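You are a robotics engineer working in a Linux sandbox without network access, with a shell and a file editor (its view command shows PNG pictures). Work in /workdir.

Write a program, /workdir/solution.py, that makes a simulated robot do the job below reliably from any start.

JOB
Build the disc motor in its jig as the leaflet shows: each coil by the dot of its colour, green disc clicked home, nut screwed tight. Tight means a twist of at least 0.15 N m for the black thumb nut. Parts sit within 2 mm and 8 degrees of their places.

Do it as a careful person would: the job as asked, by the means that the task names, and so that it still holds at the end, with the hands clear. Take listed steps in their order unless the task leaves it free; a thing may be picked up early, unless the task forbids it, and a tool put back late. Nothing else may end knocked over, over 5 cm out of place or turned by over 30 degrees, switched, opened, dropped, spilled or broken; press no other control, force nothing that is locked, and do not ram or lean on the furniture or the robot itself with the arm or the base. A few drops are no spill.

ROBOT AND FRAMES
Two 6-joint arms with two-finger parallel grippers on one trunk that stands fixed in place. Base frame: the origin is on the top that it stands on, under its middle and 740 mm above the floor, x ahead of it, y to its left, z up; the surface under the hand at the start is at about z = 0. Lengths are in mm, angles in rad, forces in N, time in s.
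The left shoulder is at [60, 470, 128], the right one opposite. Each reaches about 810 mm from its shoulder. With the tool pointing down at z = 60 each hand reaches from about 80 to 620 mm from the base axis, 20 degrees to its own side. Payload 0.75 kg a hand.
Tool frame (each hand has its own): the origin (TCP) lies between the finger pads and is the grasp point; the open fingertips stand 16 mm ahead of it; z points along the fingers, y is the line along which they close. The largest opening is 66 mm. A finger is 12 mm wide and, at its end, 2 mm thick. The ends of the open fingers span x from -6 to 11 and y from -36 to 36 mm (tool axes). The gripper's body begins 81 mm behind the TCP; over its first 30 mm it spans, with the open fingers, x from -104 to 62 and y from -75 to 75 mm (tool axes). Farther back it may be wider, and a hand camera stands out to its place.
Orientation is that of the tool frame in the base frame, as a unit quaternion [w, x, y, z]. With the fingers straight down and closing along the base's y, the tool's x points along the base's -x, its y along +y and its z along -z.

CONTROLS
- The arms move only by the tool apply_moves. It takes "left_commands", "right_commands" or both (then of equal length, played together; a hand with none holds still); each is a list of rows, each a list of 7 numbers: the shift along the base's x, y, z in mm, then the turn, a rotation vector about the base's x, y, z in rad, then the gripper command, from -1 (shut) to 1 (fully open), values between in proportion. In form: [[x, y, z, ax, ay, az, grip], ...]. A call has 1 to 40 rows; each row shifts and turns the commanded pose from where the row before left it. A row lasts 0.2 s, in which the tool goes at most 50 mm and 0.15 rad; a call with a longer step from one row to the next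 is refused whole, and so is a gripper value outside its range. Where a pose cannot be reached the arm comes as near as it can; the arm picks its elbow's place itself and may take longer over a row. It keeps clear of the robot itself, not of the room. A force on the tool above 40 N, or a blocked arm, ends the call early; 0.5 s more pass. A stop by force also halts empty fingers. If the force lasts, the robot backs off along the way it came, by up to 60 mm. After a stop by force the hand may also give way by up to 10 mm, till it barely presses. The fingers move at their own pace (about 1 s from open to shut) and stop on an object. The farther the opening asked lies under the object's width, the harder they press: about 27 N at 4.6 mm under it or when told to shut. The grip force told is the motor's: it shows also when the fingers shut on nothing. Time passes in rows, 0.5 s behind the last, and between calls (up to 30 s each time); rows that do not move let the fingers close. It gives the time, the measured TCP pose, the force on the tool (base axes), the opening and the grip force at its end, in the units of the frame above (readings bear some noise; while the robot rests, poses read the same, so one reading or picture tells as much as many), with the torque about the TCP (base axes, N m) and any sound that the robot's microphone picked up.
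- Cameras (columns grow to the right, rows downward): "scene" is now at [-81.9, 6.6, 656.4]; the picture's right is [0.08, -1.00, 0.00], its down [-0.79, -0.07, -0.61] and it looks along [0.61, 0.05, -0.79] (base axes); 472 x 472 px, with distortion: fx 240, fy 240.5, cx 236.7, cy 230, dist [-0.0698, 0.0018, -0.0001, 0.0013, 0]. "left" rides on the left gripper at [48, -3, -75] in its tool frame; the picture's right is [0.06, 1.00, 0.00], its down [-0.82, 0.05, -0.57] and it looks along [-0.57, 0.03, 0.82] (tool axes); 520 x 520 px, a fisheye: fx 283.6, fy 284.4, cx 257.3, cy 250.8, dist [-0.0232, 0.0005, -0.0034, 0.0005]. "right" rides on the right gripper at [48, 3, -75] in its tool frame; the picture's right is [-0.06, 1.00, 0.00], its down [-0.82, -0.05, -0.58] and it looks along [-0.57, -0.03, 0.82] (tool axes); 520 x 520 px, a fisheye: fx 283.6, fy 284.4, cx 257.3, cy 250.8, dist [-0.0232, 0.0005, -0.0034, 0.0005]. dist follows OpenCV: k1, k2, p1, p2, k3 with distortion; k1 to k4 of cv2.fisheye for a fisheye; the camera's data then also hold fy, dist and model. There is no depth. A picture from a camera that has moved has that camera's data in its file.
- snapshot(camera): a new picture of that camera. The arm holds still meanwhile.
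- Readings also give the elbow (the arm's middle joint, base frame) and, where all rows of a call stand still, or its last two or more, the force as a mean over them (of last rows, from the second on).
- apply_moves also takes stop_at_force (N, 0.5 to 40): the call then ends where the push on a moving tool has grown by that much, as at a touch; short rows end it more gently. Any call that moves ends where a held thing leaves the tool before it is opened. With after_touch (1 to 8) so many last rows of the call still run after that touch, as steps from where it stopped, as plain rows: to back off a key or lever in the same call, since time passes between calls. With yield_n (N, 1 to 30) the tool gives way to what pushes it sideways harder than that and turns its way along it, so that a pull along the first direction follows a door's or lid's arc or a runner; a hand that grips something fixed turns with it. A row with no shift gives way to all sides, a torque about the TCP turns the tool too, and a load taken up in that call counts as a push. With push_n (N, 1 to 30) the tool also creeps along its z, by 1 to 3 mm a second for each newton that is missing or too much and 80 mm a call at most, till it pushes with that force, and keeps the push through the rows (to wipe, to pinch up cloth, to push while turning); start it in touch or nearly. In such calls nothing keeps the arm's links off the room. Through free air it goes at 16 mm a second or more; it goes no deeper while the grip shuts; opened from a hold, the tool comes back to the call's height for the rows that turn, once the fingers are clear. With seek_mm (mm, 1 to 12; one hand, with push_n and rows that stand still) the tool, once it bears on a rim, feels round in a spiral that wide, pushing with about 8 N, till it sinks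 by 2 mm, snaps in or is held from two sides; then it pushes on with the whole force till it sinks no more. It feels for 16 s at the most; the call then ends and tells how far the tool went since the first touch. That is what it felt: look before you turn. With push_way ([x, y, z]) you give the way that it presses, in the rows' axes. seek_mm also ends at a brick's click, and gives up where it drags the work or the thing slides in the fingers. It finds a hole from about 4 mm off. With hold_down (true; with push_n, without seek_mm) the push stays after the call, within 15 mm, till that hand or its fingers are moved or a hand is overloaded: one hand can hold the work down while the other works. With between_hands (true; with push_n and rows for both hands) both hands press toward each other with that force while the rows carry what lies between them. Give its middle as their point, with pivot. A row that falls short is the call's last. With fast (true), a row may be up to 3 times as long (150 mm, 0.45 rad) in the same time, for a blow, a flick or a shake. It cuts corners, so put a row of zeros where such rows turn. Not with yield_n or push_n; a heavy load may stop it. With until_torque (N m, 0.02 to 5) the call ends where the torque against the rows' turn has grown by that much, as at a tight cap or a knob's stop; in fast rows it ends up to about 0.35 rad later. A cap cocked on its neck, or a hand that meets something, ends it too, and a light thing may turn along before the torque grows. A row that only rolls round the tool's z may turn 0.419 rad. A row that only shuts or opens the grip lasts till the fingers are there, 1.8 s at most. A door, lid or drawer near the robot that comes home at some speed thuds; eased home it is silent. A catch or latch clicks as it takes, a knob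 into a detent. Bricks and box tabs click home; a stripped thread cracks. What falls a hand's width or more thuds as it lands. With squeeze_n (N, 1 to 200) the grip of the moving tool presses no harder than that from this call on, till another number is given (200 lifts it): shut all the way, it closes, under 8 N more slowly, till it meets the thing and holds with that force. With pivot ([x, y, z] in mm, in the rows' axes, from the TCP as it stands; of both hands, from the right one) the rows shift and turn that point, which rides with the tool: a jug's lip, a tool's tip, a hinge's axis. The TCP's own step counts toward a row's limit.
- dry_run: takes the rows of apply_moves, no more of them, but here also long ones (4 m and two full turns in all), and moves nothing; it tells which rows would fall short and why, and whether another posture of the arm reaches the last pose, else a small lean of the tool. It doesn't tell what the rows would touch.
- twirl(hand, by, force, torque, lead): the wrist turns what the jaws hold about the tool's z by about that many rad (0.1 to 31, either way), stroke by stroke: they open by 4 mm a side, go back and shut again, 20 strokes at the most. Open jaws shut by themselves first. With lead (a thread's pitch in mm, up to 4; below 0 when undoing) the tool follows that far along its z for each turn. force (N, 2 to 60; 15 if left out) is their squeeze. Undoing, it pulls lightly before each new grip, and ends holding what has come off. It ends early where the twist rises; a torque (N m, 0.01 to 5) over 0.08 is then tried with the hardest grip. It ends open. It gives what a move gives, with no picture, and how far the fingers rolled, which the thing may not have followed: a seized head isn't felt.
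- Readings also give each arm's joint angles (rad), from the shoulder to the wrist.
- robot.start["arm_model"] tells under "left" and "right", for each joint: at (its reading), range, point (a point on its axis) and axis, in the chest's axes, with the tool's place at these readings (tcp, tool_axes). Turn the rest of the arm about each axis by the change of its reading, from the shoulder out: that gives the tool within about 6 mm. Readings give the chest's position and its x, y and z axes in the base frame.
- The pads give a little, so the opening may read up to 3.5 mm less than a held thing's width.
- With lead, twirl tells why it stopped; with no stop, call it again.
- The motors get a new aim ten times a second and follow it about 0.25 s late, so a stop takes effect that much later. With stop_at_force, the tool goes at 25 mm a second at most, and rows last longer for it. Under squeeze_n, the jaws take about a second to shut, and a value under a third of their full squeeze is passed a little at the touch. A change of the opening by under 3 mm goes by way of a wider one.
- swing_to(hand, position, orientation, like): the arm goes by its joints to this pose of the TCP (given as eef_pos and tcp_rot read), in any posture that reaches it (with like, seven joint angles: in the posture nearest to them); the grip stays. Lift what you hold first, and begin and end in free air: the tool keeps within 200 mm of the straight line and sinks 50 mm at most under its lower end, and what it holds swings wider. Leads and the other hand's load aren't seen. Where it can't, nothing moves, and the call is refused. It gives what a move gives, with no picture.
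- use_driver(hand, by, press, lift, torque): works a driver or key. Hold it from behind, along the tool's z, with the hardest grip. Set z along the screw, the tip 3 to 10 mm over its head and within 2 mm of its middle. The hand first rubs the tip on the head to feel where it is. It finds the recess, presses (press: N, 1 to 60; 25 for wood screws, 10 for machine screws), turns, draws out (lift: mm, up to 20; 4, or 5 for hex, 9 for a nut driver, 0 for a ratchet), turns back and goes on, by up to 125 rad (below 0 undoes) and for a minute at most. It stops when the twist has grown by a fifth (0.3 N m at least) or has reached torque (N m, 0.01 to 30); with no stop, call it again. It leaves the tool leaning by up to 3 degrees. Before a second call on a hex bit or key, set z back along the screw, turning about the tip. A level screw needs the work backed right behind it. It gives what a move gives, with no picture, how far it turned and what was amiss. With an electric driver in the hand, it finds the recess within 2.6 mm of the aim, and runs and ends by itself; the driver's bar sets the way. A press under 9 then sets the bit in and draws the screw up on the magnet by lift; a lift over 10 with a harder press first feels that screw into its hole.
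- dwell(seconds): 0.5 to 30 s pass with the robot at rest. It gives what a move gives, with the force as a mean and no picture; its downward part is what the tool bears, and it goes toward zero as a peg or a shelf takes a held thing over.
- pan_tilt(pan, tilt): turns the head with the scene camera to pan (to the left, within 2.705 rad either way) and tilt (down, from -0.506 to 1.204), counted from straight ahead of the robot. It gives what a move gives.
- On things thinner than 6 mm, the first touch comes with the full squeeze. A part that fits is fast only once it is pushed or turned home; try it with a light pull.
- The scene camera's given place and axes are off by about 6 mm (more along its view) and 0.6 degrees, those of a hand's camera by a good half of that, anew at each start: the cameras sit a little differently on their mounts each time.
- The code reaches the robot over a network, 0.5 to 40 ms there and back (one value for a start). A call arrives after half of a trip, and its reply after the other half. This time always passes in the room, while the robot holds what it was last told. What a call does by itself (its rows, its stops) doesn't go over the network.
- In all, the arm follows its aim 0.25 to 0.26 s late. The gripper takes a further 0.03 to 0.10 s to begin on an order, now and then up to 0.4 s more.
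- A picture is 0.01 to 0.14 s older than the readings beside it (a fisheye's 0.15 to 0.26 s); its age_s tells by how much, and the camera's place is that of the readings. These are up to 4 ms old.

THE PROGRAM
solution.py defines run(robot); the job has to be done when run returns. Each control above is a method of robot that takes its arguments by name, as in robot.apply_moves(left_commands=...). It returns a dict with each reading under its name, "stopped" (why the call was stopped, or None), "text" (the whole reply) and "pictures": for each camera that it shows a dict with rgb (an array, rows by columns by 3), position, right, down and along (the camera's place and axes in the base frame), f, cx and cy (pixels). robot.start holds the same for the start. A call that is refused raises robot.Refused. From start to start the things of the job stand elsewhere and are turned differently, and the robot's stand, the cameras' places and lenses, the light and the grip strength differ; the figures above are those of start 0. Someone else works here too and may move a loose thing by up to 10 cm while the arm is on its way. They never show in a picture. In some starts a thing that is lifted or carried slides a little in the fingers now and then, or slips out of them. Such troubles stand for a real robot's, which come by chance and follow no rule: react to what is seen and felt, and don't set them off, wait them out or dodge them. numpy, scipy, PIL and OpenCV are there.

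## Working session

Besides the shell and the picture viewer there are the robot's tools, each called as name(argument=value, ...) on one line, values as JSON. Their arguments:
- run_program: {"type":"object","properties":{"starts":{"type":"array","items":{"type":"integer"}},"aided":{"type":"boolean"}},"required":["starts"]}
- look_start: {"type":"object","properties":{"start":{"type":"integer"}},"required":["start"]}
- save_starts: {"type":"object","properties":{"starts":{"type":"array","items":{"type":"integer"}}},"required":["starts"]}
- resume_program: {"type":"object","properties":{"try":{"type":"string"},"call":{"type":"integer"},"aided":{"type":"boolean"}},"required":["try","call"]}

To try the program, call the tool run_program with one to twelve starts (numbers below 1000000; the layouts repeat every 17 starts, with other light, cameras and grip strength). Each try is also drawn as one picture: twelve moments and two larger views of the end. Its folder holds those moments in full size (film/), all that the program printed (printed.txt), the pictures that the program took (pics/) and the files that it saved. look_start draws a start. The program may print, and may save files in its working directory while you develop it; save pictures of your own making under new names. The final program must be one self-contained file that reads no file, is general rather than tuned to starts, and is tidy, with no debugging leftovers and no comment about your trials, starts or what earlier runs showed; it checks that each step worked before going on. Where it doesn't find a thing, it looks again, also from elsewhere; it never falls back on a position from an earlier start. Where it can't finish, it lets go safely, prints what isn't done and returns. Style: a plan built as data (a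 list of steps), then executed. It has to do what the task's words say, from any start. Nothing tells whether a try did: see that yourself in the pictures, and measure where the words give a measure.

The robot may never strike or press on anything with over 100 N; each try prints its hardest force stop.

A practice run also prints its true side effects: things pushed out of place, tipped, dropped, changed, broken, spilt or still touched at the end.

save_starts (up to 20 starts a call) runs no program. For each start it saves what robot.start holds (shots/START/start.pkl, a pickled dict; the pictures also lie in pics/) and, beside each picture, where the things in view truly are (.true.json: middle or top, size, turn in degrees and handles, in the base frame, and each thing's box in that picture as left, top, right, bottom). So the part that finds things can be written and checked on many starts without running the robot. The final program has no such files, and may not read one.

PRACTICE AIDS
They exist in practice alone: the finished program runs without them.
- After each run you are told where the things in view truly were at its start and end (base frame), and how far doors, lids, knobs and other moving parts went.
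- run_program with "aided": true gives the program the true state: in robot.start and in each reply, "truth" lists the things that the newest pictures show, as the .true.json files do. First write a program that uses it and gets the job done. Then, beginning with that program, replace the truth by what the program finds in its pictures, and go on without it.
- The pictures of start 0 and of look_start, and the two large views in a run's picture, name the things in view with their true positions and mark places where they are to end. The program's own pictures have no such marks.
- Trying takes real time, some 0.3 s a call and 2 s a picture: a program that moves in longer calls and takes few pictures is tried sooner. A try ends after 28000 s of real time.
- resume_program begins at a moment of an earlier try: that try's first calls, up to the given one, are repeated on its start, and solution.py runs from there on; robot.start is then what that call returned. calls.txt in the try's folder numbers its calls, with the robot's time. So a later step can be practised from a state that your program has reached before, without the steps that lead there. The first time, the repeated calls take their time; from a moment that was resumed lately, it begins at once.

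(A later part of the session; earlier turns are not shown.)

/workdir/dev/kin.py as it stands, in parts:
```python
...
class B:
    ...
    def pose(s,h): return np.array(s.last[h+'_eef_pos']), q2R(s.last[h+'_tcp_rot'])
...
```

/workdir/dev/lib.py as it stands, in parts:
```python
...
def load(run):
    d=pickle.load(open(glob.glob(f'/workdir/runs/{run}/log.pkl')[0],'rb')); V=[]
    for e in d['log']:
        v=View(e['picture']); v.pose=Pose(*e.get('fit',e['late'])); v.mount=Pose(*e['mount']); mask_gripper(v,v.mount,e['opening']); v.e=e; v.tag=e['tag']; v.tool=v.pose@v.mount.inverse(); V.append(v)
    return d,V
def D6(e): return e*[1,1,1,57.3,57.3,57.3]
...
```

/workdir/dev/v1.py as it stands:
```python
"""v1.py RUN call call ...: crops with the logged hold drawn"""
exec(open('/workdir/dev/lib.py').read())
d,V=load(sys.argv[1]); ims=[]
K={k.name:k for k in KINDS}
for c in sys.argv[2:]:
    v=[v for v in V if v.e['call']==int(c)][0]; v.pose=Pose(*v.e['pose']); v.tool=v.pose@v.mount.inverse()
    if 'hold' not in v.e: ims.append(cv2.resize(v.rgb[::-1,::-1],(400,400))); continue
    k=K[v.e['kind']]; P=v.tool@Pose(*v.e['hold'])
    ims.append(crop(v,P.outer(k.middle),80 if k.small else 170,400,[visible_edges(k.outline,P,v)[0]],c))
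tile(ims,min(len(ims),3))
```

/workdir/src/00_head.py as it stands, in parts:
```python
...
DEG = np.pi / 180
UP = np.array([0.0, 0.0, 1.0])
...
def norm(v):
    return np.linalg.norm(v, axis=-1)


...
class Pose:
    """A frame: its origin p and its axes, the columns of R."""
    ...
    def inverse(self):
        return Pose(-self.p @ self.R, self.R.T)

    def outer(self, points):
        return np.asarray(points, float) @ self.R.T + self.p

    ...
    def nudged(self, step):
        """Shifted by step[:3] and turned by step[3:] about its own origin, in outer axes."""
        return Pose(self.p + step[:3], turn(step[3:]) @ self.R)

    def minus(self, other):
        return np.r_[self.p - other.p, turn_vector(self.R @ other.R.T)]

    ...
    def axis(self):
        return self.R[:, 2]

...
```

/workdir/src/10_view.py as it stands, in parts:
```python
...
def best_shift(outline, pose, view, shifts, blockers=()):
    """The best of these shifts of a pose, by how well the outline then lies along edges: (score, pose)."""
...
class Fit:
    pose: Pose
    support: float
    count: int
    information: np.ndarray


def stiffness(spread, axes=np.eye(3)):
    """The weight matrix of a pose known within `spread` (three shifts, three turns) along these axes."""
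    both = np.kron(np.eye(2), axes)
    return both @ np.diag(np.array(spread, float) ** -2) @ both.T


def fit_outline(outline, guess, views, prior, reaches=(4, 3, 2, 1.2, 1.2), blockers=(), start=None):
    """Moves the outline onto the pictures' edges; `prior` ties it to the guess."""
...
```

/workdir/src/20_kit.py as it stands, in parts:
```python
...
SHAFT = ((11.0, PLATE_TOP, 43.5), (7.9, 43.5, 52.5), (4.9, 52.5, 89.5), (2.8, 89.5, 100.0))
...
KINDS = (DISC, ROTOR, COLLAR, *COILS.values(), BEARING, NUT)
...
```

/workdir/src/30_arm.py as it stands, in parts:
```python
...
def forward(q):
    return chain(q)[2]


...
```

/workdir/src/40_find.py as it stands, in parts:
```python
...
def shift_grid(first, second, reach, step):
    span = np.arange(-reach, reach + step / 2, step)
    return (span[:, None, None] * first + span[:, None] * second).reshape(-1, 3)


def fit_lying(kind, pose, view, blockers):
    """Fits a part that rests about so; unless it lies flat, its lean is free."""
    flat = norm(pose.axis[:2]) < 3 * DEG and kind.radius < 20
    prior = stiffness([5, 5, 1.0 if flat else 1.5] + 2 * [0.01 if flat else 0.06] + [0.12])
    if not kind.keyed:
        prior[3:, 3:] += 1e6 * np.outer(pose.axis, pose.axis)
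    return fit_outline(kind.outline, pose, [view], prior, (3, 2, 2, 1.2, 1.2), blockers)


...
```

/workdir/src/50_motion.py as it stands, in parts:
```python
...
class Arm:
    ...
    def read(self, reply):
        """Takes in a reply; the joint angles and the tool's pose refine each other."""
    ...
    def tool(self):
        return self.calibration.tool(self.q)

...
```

View /workdir/pics/m1.png

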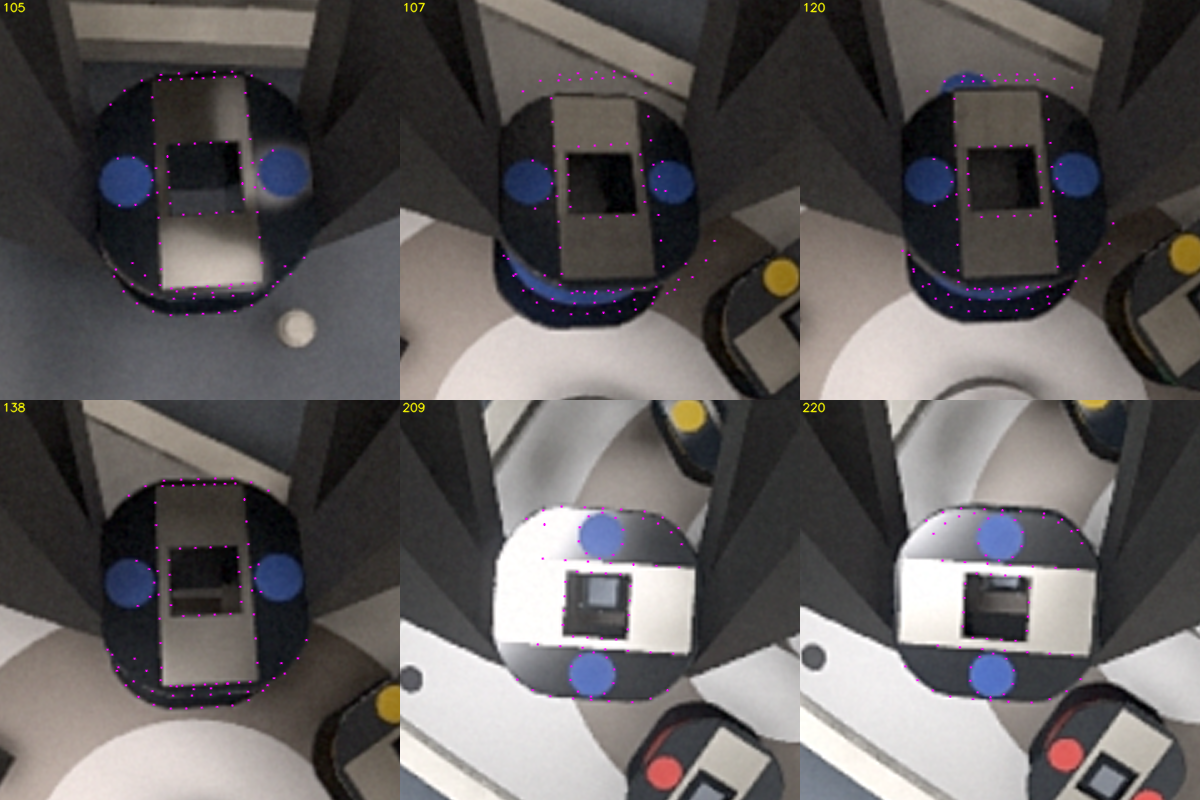

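```bash
cd /workdir && cat > dev/h1.py <<'E'
exec(open('/workdir/dev/lib.py').read())
K={k.name:k for k in KINDS}
def both(kind, tool, hold, view):
    def fit(guess, spread):
        prior = stiffness(spread, tool.R)
        if not kind.keyed:
            prior[3:, 3:] += 1e6 * np.outer(guess.axis, guess.axis)
        return fit_outline(kind.outline, guess, [view], prior, (5, 4, 3, 2, 1.5, 1.5), blockers)
    middle = Pose(np.mean(kind.grip_levels) * UP)
    centred = tool @ Pose((hold @ middle).p * [1, 0, 1], hold.R)
    shifts, blockers = shift_grid(tool.R[:, 0], tool.axis, 7, 0.7), [(Pose(), SHAFT)]
    guesses = [best_shift(kind.outline, centred.nudged(np.r_[0, 0, 0, swing * tool.R[:, 1]]) @ middle.inverse(),
                          view, shifts, blockers) for swing in np.arange(-36, 37, 6) * DEG]
    steady = fit(centred @ middle.inverse(), [3, 1, 1, 0.005, 0.01, 0.04])
    swung = [fit(guess, [3, 1, 2, 0.03, 0.1, 0.06]) for _, guess in sorted(guesses, key=lambda guess: -guess[0])[:4]]
    return steady, swung
for run in sys.argv[1:]:
    d,V=load(run)
    held={int(l.split()[0]) for l in open(f'/workdir/runs/{run}/notes.txt') if ' held [' in l}
    for v in V:
        if v.e['call'] not in held: continue
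        v.pose=Pose(*v.e['pose']); tool=v.pose@v.mount.inverse(); k=K[v.e['kind']]; h=Pose(*v.e['hold'])
        a,b=both(k,tool,h,v); m=Pose(k.middle); B=max(b,key=lambda f:f.support)
        print(v.e['call'],k.name[:6],'%.2f'%a.support,'|',D6((tool.inverse()@B.pose@m).minus(h@m)).round(1),np.array([f.support for f in b]), np.array([D6((tool.inverse()@f.pose).minus(h))[4] for f in b]).round(0))
E
python dev/h1.py 024_start20
```

```text
53 red co 0.80 | [-0.  -0.  -0.   0.1 -0.   0. ] [0.8  0.8  0.8  0.59] [ 0. -0.  0.  6.]
55 red co 0.81 | [-0.  -0.  -0.   0.4 -0.1  0. ] [0.82 0.82 0.81 0.59] [-0. -0. -0. -7.]
63 red co 0.83 | [-0.  -0.   0.   0.2 -0.   0.1] [0.84 0.84 0.84 0.51] [-0. -0.  0. 15.]
80 yellow 0.69 | [-0.5  0.1 -0.1 -0.4 -3.3  0. ] [0.68 0.73 0.68 0.64] [  3.  -3.   3. -10.]
82 yellow 0.78 | [ 0.9 -0.1 -0.4  1.1  4.1  0.7] [0.65 0.77 0.79 0.8 ] [-10.   2.   2.   4.]
89 yellow 0.77 | [ 0.9 -0.1 -0.4  0.7  3.9  0.4] [0.66 0.79 0.79 0.79] [-11.   2.   2.   4.]
105 blue c 0.75 | [-0.  -0.1  0.   0.8 -0.   0.2] [0.66 0.76 0.68 0.64] [ -6.  -0. -11. -20.]
107 blue c 0.47 | [-1.2  0.1  7.1 -1.3 11.3  1.4] [0.66 0.59 0.63 0.61] [11. -5.  6.  1.]
120 blue c 0.45 | [-0.7  0.3  4.  -2.6  9.2 -1.8] [0.82 0.63 0.62 0.82] [ 9. -1. -5.  9.]
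138 blue c 0.78 | [-0.1  0.1  0.3 -1.   0.1 -0.3] [0.8  0.7  0.72 0.68] [  0. -19. -10.  -4.]
144 blue c 0.80 | [ 0.   0.1 -0.  -0.9  0.1 -0.2] [0.8  0.8  0.68 0.72] [  0.   0. -19.  -7.]
158 red co 0.84 | [ 0.1 -0.  -0.2  0.1  0.2  0.1] [0.83 0.84 0.84 0.52] [  0.   0.   0. -10.]
160 red co 0.79 | [-1.2 -0.   1.4  0.4 -2.4  0.2] [0.77 0.77 0.77 0.58] [ -2.  -2.  -2. -10.]
166 red co 0.84 | [-0.  -0.   0.   0.2  0.1  0.1] [0.84 0.85 0.85 0.53] [  0.   0.   0. -10.]
181 yellow 0.85 | [ 0.2 -0.  -0.2 -0.   0.4  0. ] [0.85 0.85 0.85 0.5 ] [  0.   0.   0. -10.]
183 yellow 0.76 | [ 0.   0.  -0.1 -0.1 -0.1  0. ] [0.75 0.74 0.76 0.54] [ -1.  -3.  -0. -13.]
193 yellow 0.85 | [ 0.   0.  -0.  -0.1  0.1 -0.1] [0.85 0.85 0.85 0.54] [  0.   0.   0. -12.]
206 blue c 0.82 | [ 0.1  0.1  0.3 -0.2  1.4 -0.1] [0.71 0.84 0.81 0.81] [11.  1. -3. -3.]
209 blue c 0.84 | [ 0.3  0.   0.6 -0.2  3.5 -0. ] [0.73 0.84 0.79 0.78] [11.  4. -3. -4.]
220 blue c 0.84 | [-0.2  0.  -0.1 -0.  -1.2 -0.1] [0.84 0.84 0.71 0.85] [-4. -4. 11. -1.]
228 blue c 0.72 | [-0.  -0.  -0.8  0.1 -2.3  0. ] [0.72 0.72 0.72 0.72] [12. 12. -2. -2.]
243 green  0.82 | [ 0.  -0.  -0.  -0.1  0.  -0. ] [0.82 0.81 0.82 0.43] [0. 0. 0. 9.]
245 green  0.86 | [-0.  -0.  -0.  -0.1  0.  -0.1] [0.86 0.86 0.86 0.41] [ 0.  0.  0. 10.]
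256 green  0.85 | [-0.1 -0.1 -0.1 -0.2  0.3  0. ] [0.85 0.86 0.62 0.37] [ 0.  0. -3. 12.]
272 bearin 0.66 | [-3.2 -0.3  5.3  0.6 -1.3 -0.3] [0.57 0.6  0.6  0.57] [-3. -1.  1. -3.]
274 bearin 0.70 | [ 0.3  0.1 -1.   0.   3.2 -0. ] [0.62 0.62 0.67 0.55] [ 0. -1.  3.  9.]
281 bearin 0.69 | [ -3.2  -0.4   6.6  -0.1 -32.5   0. ] [0.59 0.57 0.65 0.53] [ -0.  -6. -32.   4.]
295 rotor 0.82 | [-0.  0. -0. -0. -0. -0.] [0.82 0.48 0.32 0.37] [-0.  3. -6. 11.]
297 rotor 0.78 | [-0.  -0.   0.1  0.2 -0.1  0. ] [0.79 0.79 0.44 0.37] [-0. -0. -2. 13.]
313 rotor 0.85 | [-0.  0.  0.  0.  0.  0.] [0.85 0.69 0.44 0.52] [ 0.  1. 12. -2.]
330 collar 0.76 | [-0.1 -0.   0.1 -0.  -0.7  0. ] [0.77 0.77 0.63 0.53] [ -1.  -1.   4. -19.]
332 collar 0.87 | [-0.  -0.   0.   0.4 -0.2  0. ] [0.87 0.58 0.87 0.53] [ -0. -20.  -0. -29.]
339 collar 0.76 | [-0.3  0.   0.5 -0.3 -1.2 -0. ] [0.84 0.73 0.84 0.73] [ -1. -19.  -1. -30.]
355 nut 0.79 | [  3.   -0.6  -3.8  -0.2 -22.7  -0. ] [0.77 0.82 0.76 0.81] [-30. -23. -35.   1.]
357 nut 0.78 | [  3.   -0.6  -3.8  -0.3 -22.9  -0.1] [0.79 0.81 0.77 0.78] [-29. -23. -35.   0.]
375 nut 0.70 | [  1.6   0.7  -2.3   0.4 -23.4   0.1] [0.89 0.86 0.85 0.83] [-23. -29. -19. -36.]
377 nut 0.64 | [  1.1   0.8  -2.3   0.5 -29.4   0.1] [0.89 0.9  0.85 0.87] [-25. -29. -20. -36.]
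392 nut 0.69 | [  1.    0.6  -2.2   0.4 -29.9   0.1] [0.81 0.85 0.82 0.65] [-26. -30. -36.  -2.]
405 nut 0.68 | [  1.    0.6  -3.4   0.3 -36.7   0.1] [0.75 0.84 0.76 0.71] [-25. -37. -30.  -4.]
418 nut 0.64 | [  0.4   0.3  -0.9   0.3 -24.7   0.1] [0.7  0.72 0.69 0.69] [-29. -25. -36.  -1.]
447 nut 0.76 | [  2.5   0.4  -3.3  -0.3 -19.6  -0.1] [0.77 0.72 0.75 0.75] [-20. -24. -30. -37.]
449 nut 0.76 | [  0.9   0.6  -3.2  -0.2 -37.1  -0.1] [0.73 0.68 0.72 0.72] [-37. -25. -30.   0.]
459 nut 0.70 | [  1.    0.7  -3.1  -0.6 -36.3  -0.2] [0.81 0.78 0.85 0.8 ] [-24. -29. -36. -20.]
470 nut 0.68 | [  0.9   1.   -2.8  -0.5 -36.4  -0.2] [0.81 0.78 0.83 0.83] [-25. -30. -19. -36.]
480 nut 0.66 | [  2.7   0.9  -3.2   1.8 -18.9   0.3] [0.72 0.71 0.74 0.68] [-24. -29. -19. -34.]
489 nut 0.55 | [ 0.2 -0.  -0.2  0.1 -1.4  0. ] [0.47 0.44 0.59 0.39] [-35. -24.  -1. -31.]
506 nut 0.76 | [ 0.   0.  -0.  -0.4  0.5  0. ] [0.77 0.74 0.75 0.62] [  0. -24. -21.  11.]
508 nut 0.72 | [ 0.  -0.  -0.  -0.6  0.1  0. ] [0.68 0.72 0.69 0.69] [-24.   0. -30. -19.]
518 nut 0.75 | [  2.3   0.7  -2.9   0.3 -21.3   0.1] [0.71 0.76 0.66 0.72] [-23. -21. -29.   1.]
```

```bash
cd /workdir && python dev/v1.py 024_start20 346 355 377 449 272 274
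```

```text
(no output)
```

View /workdir/pics/m1.png

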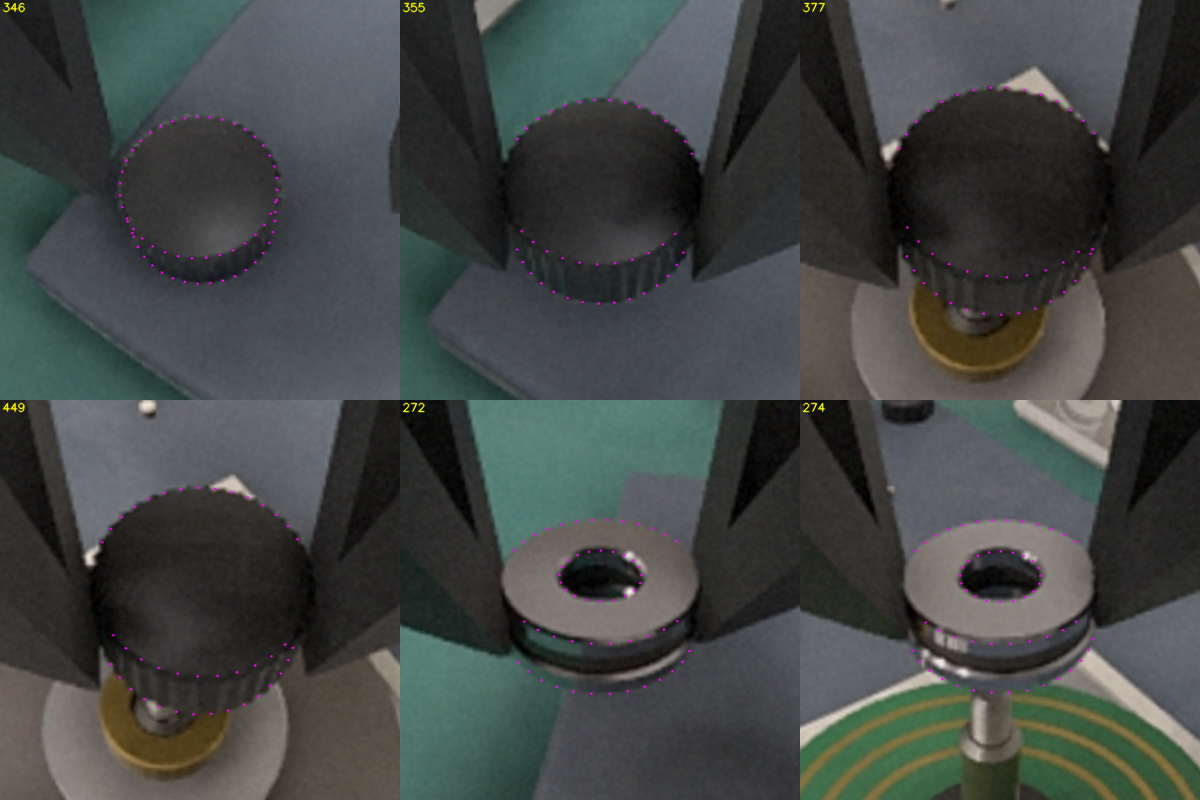

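```bash
cd /workdir && cat > dev/mv.py <<'E'
"""mv.py RUN from to"""
exec(open('/workdir/dev/lib.py').read())
np.set_printoptions(precision=1, suppress=True, linewidth=200)
d=pickle.load(open(f'/workdir/runs/{sys.argv[1]}/log.pkl','rb'))
for m in d['moves']:
    if int(sys.argv[2])<=m['call']<=int(sys.argv[3]):
        print(m['call'],m['side'][0],len(m['aims']),'tcp',m['tool'][0],'aim-at',D6(forward(m['aims'][-1]).minus(forward(m['q']))),'F',np.array(m['force']),'op',m['opening'],(m['stopped'] or '')[28:90])
E
python dev/mv.py 024_start20 210 228; python dev/mv.py 024_start20 160 165;  python dev/mv.py 024_start20 188 191; python dev/mv.py 024_start20 56 62
```

```text
210 l 2 tcp [-37.7 -14.6  59.5] aim-at [ 2.9  2.2  5.4 -0.5 -0.3  0.3] F [ 1.9 -5.4 -0.8] op 24.8 
211 l 1 tcp [-36.5 -13.9  59.6] aim-at [ 2.1  0.8  6.  -0.7 -0.5  0.1] F [ 1.2 -2.9 -0.7] op 24.8 
212 l 1 tcp [-37.4 -15.9  60.4] aim-at [ 1.5  1.2  5.7 -0.4 -0.3  0.1] F [ 1.4 -4.2 -0.8] op 24.8 
213 l 4 tcp [-37.4 -16.6  56.2] aim-at [ -0.1   2.8 -14.6   1.5   0.5   0.2] F [-3.2  5.   6.6] op 24.8 
214 l 2 tcp [-37.6 -15.8  52.1] aim-at [  0.1   2.  -10.4   1.3   0.4   0.6] F [-1.6  2.7  5.2] op 24.8 : it sank and bears again, or is held from two sides; the comm
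215 l 2 tcp [-37.8 -15.8  52.2] aim-at [ -1.7  -2.6 -12.2   0.7   0.   -0.1] F [-6.2 15.6 10.4] op 24.8 
216 l 2 tcp [-38.4 -14.1  43.4] aim-at [-1.  -4.3 -3.4  2.3  1.5  0.1] F [-0.4  2.   2.7] op 24.8 : it sank and bears again, or is held from two sides; the comm
217 l 3 tcp [-38.1 -15.2  43.2] aim-at [ -1.    1.5 -13.7   1.1   0.5   0.1] F [-2.7  9.1  8.3] op 24.8 
218 l 4 tcp [-37.9 -14.8  64.2] aim-at [ 0.1 -3.1 13.6 -1.4 -0.4 -0.1] F [-0.3  0.4 -2.1] op 24.8 
219 l 5 tcp [-36.4 -16.1  68. ] aim-at [ 1.1  4.2 -9.5  1.1  0.2  0.3] F [ 0.4 -0.8  1.8] op 24.8 
221 l 1 tcp [-36.6 -13.7  61.4] aim-at [-4.1  0.1  5.7 -0.6 -0.2 -0.4] F [ 2.4 -6.5 -1.3] op 24.8 
222 l 1 tcp [-39.3 -14.6  61.5] aim-at [-2.5  0.2  6.3 -0.6 -0.  -0.5] F [ 3.3 -5.8 -1.9] op 24.8 
223 l 1 tcp [-38.5 -12.8  61.2] aim-at [-0.9  0.6  6.  -0.2 -0.2 -0. ] F [ 2.4 -6.8 -0.7] op 24.8 
224 l 1 tcp [-38.4 -13.7  62.2] aim-at [-0.2 -0.8  6.7 -0.7 -0.3  0. ] F [ 2.  -6.2 -1. ] op 24.8 
225 l 4 tcp [-38.3 -15.   55.7] aim-at [ -2.1   1.5 -12.4   1.1   0.7   0.2] F [0.1 1.1 2.2] op 24.8 
226 l 2 tcp [-38.  -16.5  40.7] aim-at [-2.3  3.1  2.6  0.4  1.2  1.1] F [ 5.  -1.7  3.4] op 24.8 
227 l 3 tcp [-38.1 -16.5  40.7] aim-at [ -2.9   4.6 -13.5   1.7   0.5   0.2] F [ 4.3 -1.8 11.3] op 24.8 
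161 l 2 tcp [ 1.3 36.2 64.6] aim-at [ 3.2 -0.5 -3.8  0.1 -0.2  0.3] F [-3.8  6.  -0.4] op 22.8 
162 l 1 tcp [ 0.5 37.2 65. ] aim-at [ 1.3 -0.4 -4.4  0.1  0.4  0.8] F [-2.7  6.3 -0.9] op 22.8 
163 l 4 tcp [ 0.9 36.7 58.7] aim-at [  0.6   0.3 -11.5   0.7   0.4   0.6] F [-5.2  9.   4.8] op 22.8 
164 l 2 tcp [ 0.3 36.9 42.3] aim-at [1.3 0.2 4.9 1.3 0.4 0.1] F [-1.9  1.9  2.4] op 22.8 : it sank and bears again, or is held from two sides; the comm
165 l 3 tcp [ 0.4 36.6 42.2] aim-at [ -2.    3.6 -10.8   1.3   0.6  -0.1] F [-0.6 -1.1  7.5] op 22.8 
188 l 1 tcp [-32.8  18.1  64.7] aim-at [-3.4 -0.2  8.3 -0.4  0.1  0.2] F [ 2.9 -5.9 -1.2] op 22.8 
189 l 1 tcp [-33.5  19.   64.9] aim-at [-2.8 -0.4  8.  -0.4 -0.  -0. ] F [ 3.  -7.4  1.1] op 22.8 
190 l 4 tcp [-32.6  17.6  59.1] aim-at [ -3.9   0.3 -12.1   1.2   0.6  -0.1] F [-1.4  4.4  4.4] op 22.8 
191 l 2 tcp [-33.2  18.2  42.4] aim-at [-3.2 -0.3  4.7  1.6  0.9 -0.1] F [-0.4 -0.1  1.6] op 22.8 : it sank and bears again, or is held from two sides; the comm
56 r 2 tcp [ -0.7 -38.9  66. ] aim-at [-4.1 -1.3 -8.8 -1.1  0.5  0.5] F [-0.1  0.1  1. ] op 22.8 
57 r 1 tcp [ -1.  -39.   65.4] aim-at [-3.3 -1.6 -8.4 -1.3  0.4  0.3] F [-0.1 -0.9  1.8] op 22.8 
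58 r 1 tcp [ -0.5 -39.6  64.8] aim-at [-3.2 -0.8 -7.8 -0.9  0.5  0. ] F [0.5 0.1 1.9] op 22.8 
59 r 4 tcp [  0.  -40.3  54.2] aim-at [-3.2 -0.7 -7.3 -0.9  0.6  0. ] F [ 0.  -1.   0.4] op 22.8 
60 r 2 tcp [ -0.3 -39.8  48.1] aim-at [-0.8 -3.6 -8.8 -0.6  0.6 -0.4] F [0.5 1.  1.5] op 22.8 
61 r 3 tcp [  0.  -39.9  43.1] aim-at [ -0.6  -4.  -11.1  -1.3   0.6  -0.2] F [-1.2 -2.3  8.2] op 22.8 
62 r 3 tcp [  0.  -39.8  43.1] aim-at [-2.  -3.8 -7.2 -1.1  0.6  0.1] F [1.8 1.2 2.8] op 22.8 
```

```bash
cd /workdir && cp -r src src_v1 && python - <<'E'
import re
def sub(p,old,new):
    s=open(p).read(); assert s.count(old)==1,(p,old,s.count(old)); open(p,'w').write(s.replace(old,new))
def between(p,a,b,new):
    s=open(p).read(); i=s.index(a); j=s.index(b,i) if b else len(s); open(p,'w').write(s[:i]+new+s[j:])
between('src/40_find.py','def fit_lying(',None,'''def fit_part(kind, guess, view, prior, reaches, blockers):
    if not kind.keyed:
        prior[3:, 3:] += 1e6 * np.outer(guess.axis, guess.axis)
    return fit_outline(kind.outline, guess, [view], prior, reaches, blockers)


def fit_lying(kind, guess, view, blockers):
    """Fits a part that rests about so; unless it lies flat, its lean is free."""
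    flat = norm(guess.axis[:2]) < 3 * DEG and kind.small
    prior = stiffness([5, 5, 1, 0.01, 0.01, 0.12] if flat else [5, 5, 1.5, 0.06, 0.06, 0.12])
    return fit_part(kind, guess, view, prior, (3, 2, 2, 1.2, 1.2), blockers)


def fit_held(kind, tool, hold, view):
    """Fits a part between the fingers; it is taken to have swung only if that explains clearly more edges."""
    def fit(guess, spread):
        return fit_part(kind, guess, view, stiffness(spread, tool.R), (5, 4, 3, 2, 1.5, 1.5), blockers)

    def swung_by(angle):
        return centred.nudged(np.r_[0, 0, 0, angle * tool.R[:, 1]]) @ middle.inverse()

    middle = Pose(np.mean(kind.grip_levels) * UP)
    centred = tool @ Pose((hold @ middle).p * [1, 0, 1], hold.R)
    shifts, blockers = shift_grid(tool.R[:, 0], tool.axis, 7, 0.7), [(Pose(), SHAFT)]
    guesses = [best_shift(kind.outline, swung_by(angle * DEG), view, shifts, blockers) for angle in range(-30, 31, 6)]
    steady = fit(swung_by(0), [3, 1, 1.5, 0.005, 0.01, 0.04])
    swung = max((fit(guess, [3, 1, 2, 0.03, 0.1, 0.06]) for _, guess in guesses), key=lambda fit: fit.evidence)
    return swung if swung.support > steady.support + 0.08 and swung.evidence > 1.25 * steady.evidence else steady
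''')
sub('src/10_view.py','''    information: np.ndarray

''','''    information: np.ndarray

    @property
    def evidence(self):
        return self.count * (self.support - 0.35)

''')
E
cat > dev/h1.py <<'E'
exec(open('/workdir/dev/lib.py').read())
K={k.name:k for k in KINDS}
_fp=fit_part; F=[]
def fit_part(*a): F.append(_fp(*a)); return F[-1]
for run in sys.argv[1:]:
    d,V=load(run)
    held={int(l.split()[0]) for l in open(f'/workdir/runs/{run}/notes.txt') if ' held [' in l}
    for v in V:
        if v.e['call'] not in held: continue
        v.pose=Pose(*v.e['pose']); tool=v.pose@v.mount.inverse(); k=K[v.e['kind']]; h=Pose(*v.e['hold']); F.clear()
        r=fit_held(k,tool,h,v); m=Pose(k.middle); a=F[0]; B=max(F[1:],key=lambda f:f.evidence)
        e=D6((tool.inverse()@B.pose@m).minus(h@m))
        if abs(e[4])>2.5 or r is not a: print(v.e['call'],k.name[:6],'%.2f %d %.0f'%(a.support,a.count,a.evidence),'|','%.2f %d %.0f'%(B.support,B.count,B.evidence),e.round(1),'SWUNG'*(r is not a))
E
time python dev/h1.py 024_start20
```

```text
80 yellow 0.69 86 30 | 0.73 84 32 [-0.5  0.1 -0.1 -0.4 -3.3  0. ] 
82 yellow 0.78 87 38 | 0.80 89 40 [ 0.9 -0.1 -0.4  1.1  4.1  0.7] 
89 yellow 0.78 88 37 | 0.79 89 39 [ 0.9 -0.1 -0.4  0.7  3.9  0.4] 
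107 blue c 0.47 97 12 | 0.67 113 36 [-1.3  0.3  7.6 -2.4 11.9  0.9] SWUNG
120 blue c 0.49 99 14 | 0.82 108 51 [-0.7  0.3  4.  -2.6  9.2 -1.8] SWUNG
206 blue c 0.82 73 34 | 0.81 80 37 [-0.1  0.1 -0.9 -0.5 -3.4 -0.2] 
209 blue c 0.84 73 36 | 0.84 72 35 [ 0.3  0.   0.6 -0.2  3.5 -0. ] 
228 blue c 0.71 73 27 | 0.72 80 30 [ 2.  -0.1  0.1  0.4 12.1  0.1] 
274 bearin 0.70 58 20 | 0.67 58 19 [ 0.3  0.1 -1.   0.   3.2 -0. ] 
281 bearin 0.67 34 11 | 0.57 45 10 [  2.7   0.2  -2.5   0.1 -12.7  -0. ] 
375 nut 0.70 42 15 | 0.84 32 16 [  2.2   0.7  -2.7   1.1 -19.    0.2] 
377 nut 0.64 42 12 | 0.85 30 15 [  2.2   0.7  -2.7   0.8 -19.6   0.1] 
392 nut 0.70 40 14 | 0.76 40 16 [ 0.5  0.1 -0.5 -0.1 -3.2 -0. ] 
405 nut 0.69 39 13 | 0.72 40 15 [ 0.5 -0.  -0.5 -0.2 -3.7 -0. ] 
449 nut 0.76 41 17 | 0.74 41 16 [ 0.3  0.1 -0.1  0.8 -4.4  0. ] 
470 nut 0.69 39 13 | 0.83 33 16 [  2.2   0.6  -2.6   1.9 -18.8   0.3] 
489 nut 0.54 38 7 | 0.61 39 10 [ 0.1  0.1  0.1  0.3 -6.7  0. ] 
real	0m12.385s
user	0m10.646s
sys	0m1.375s
```

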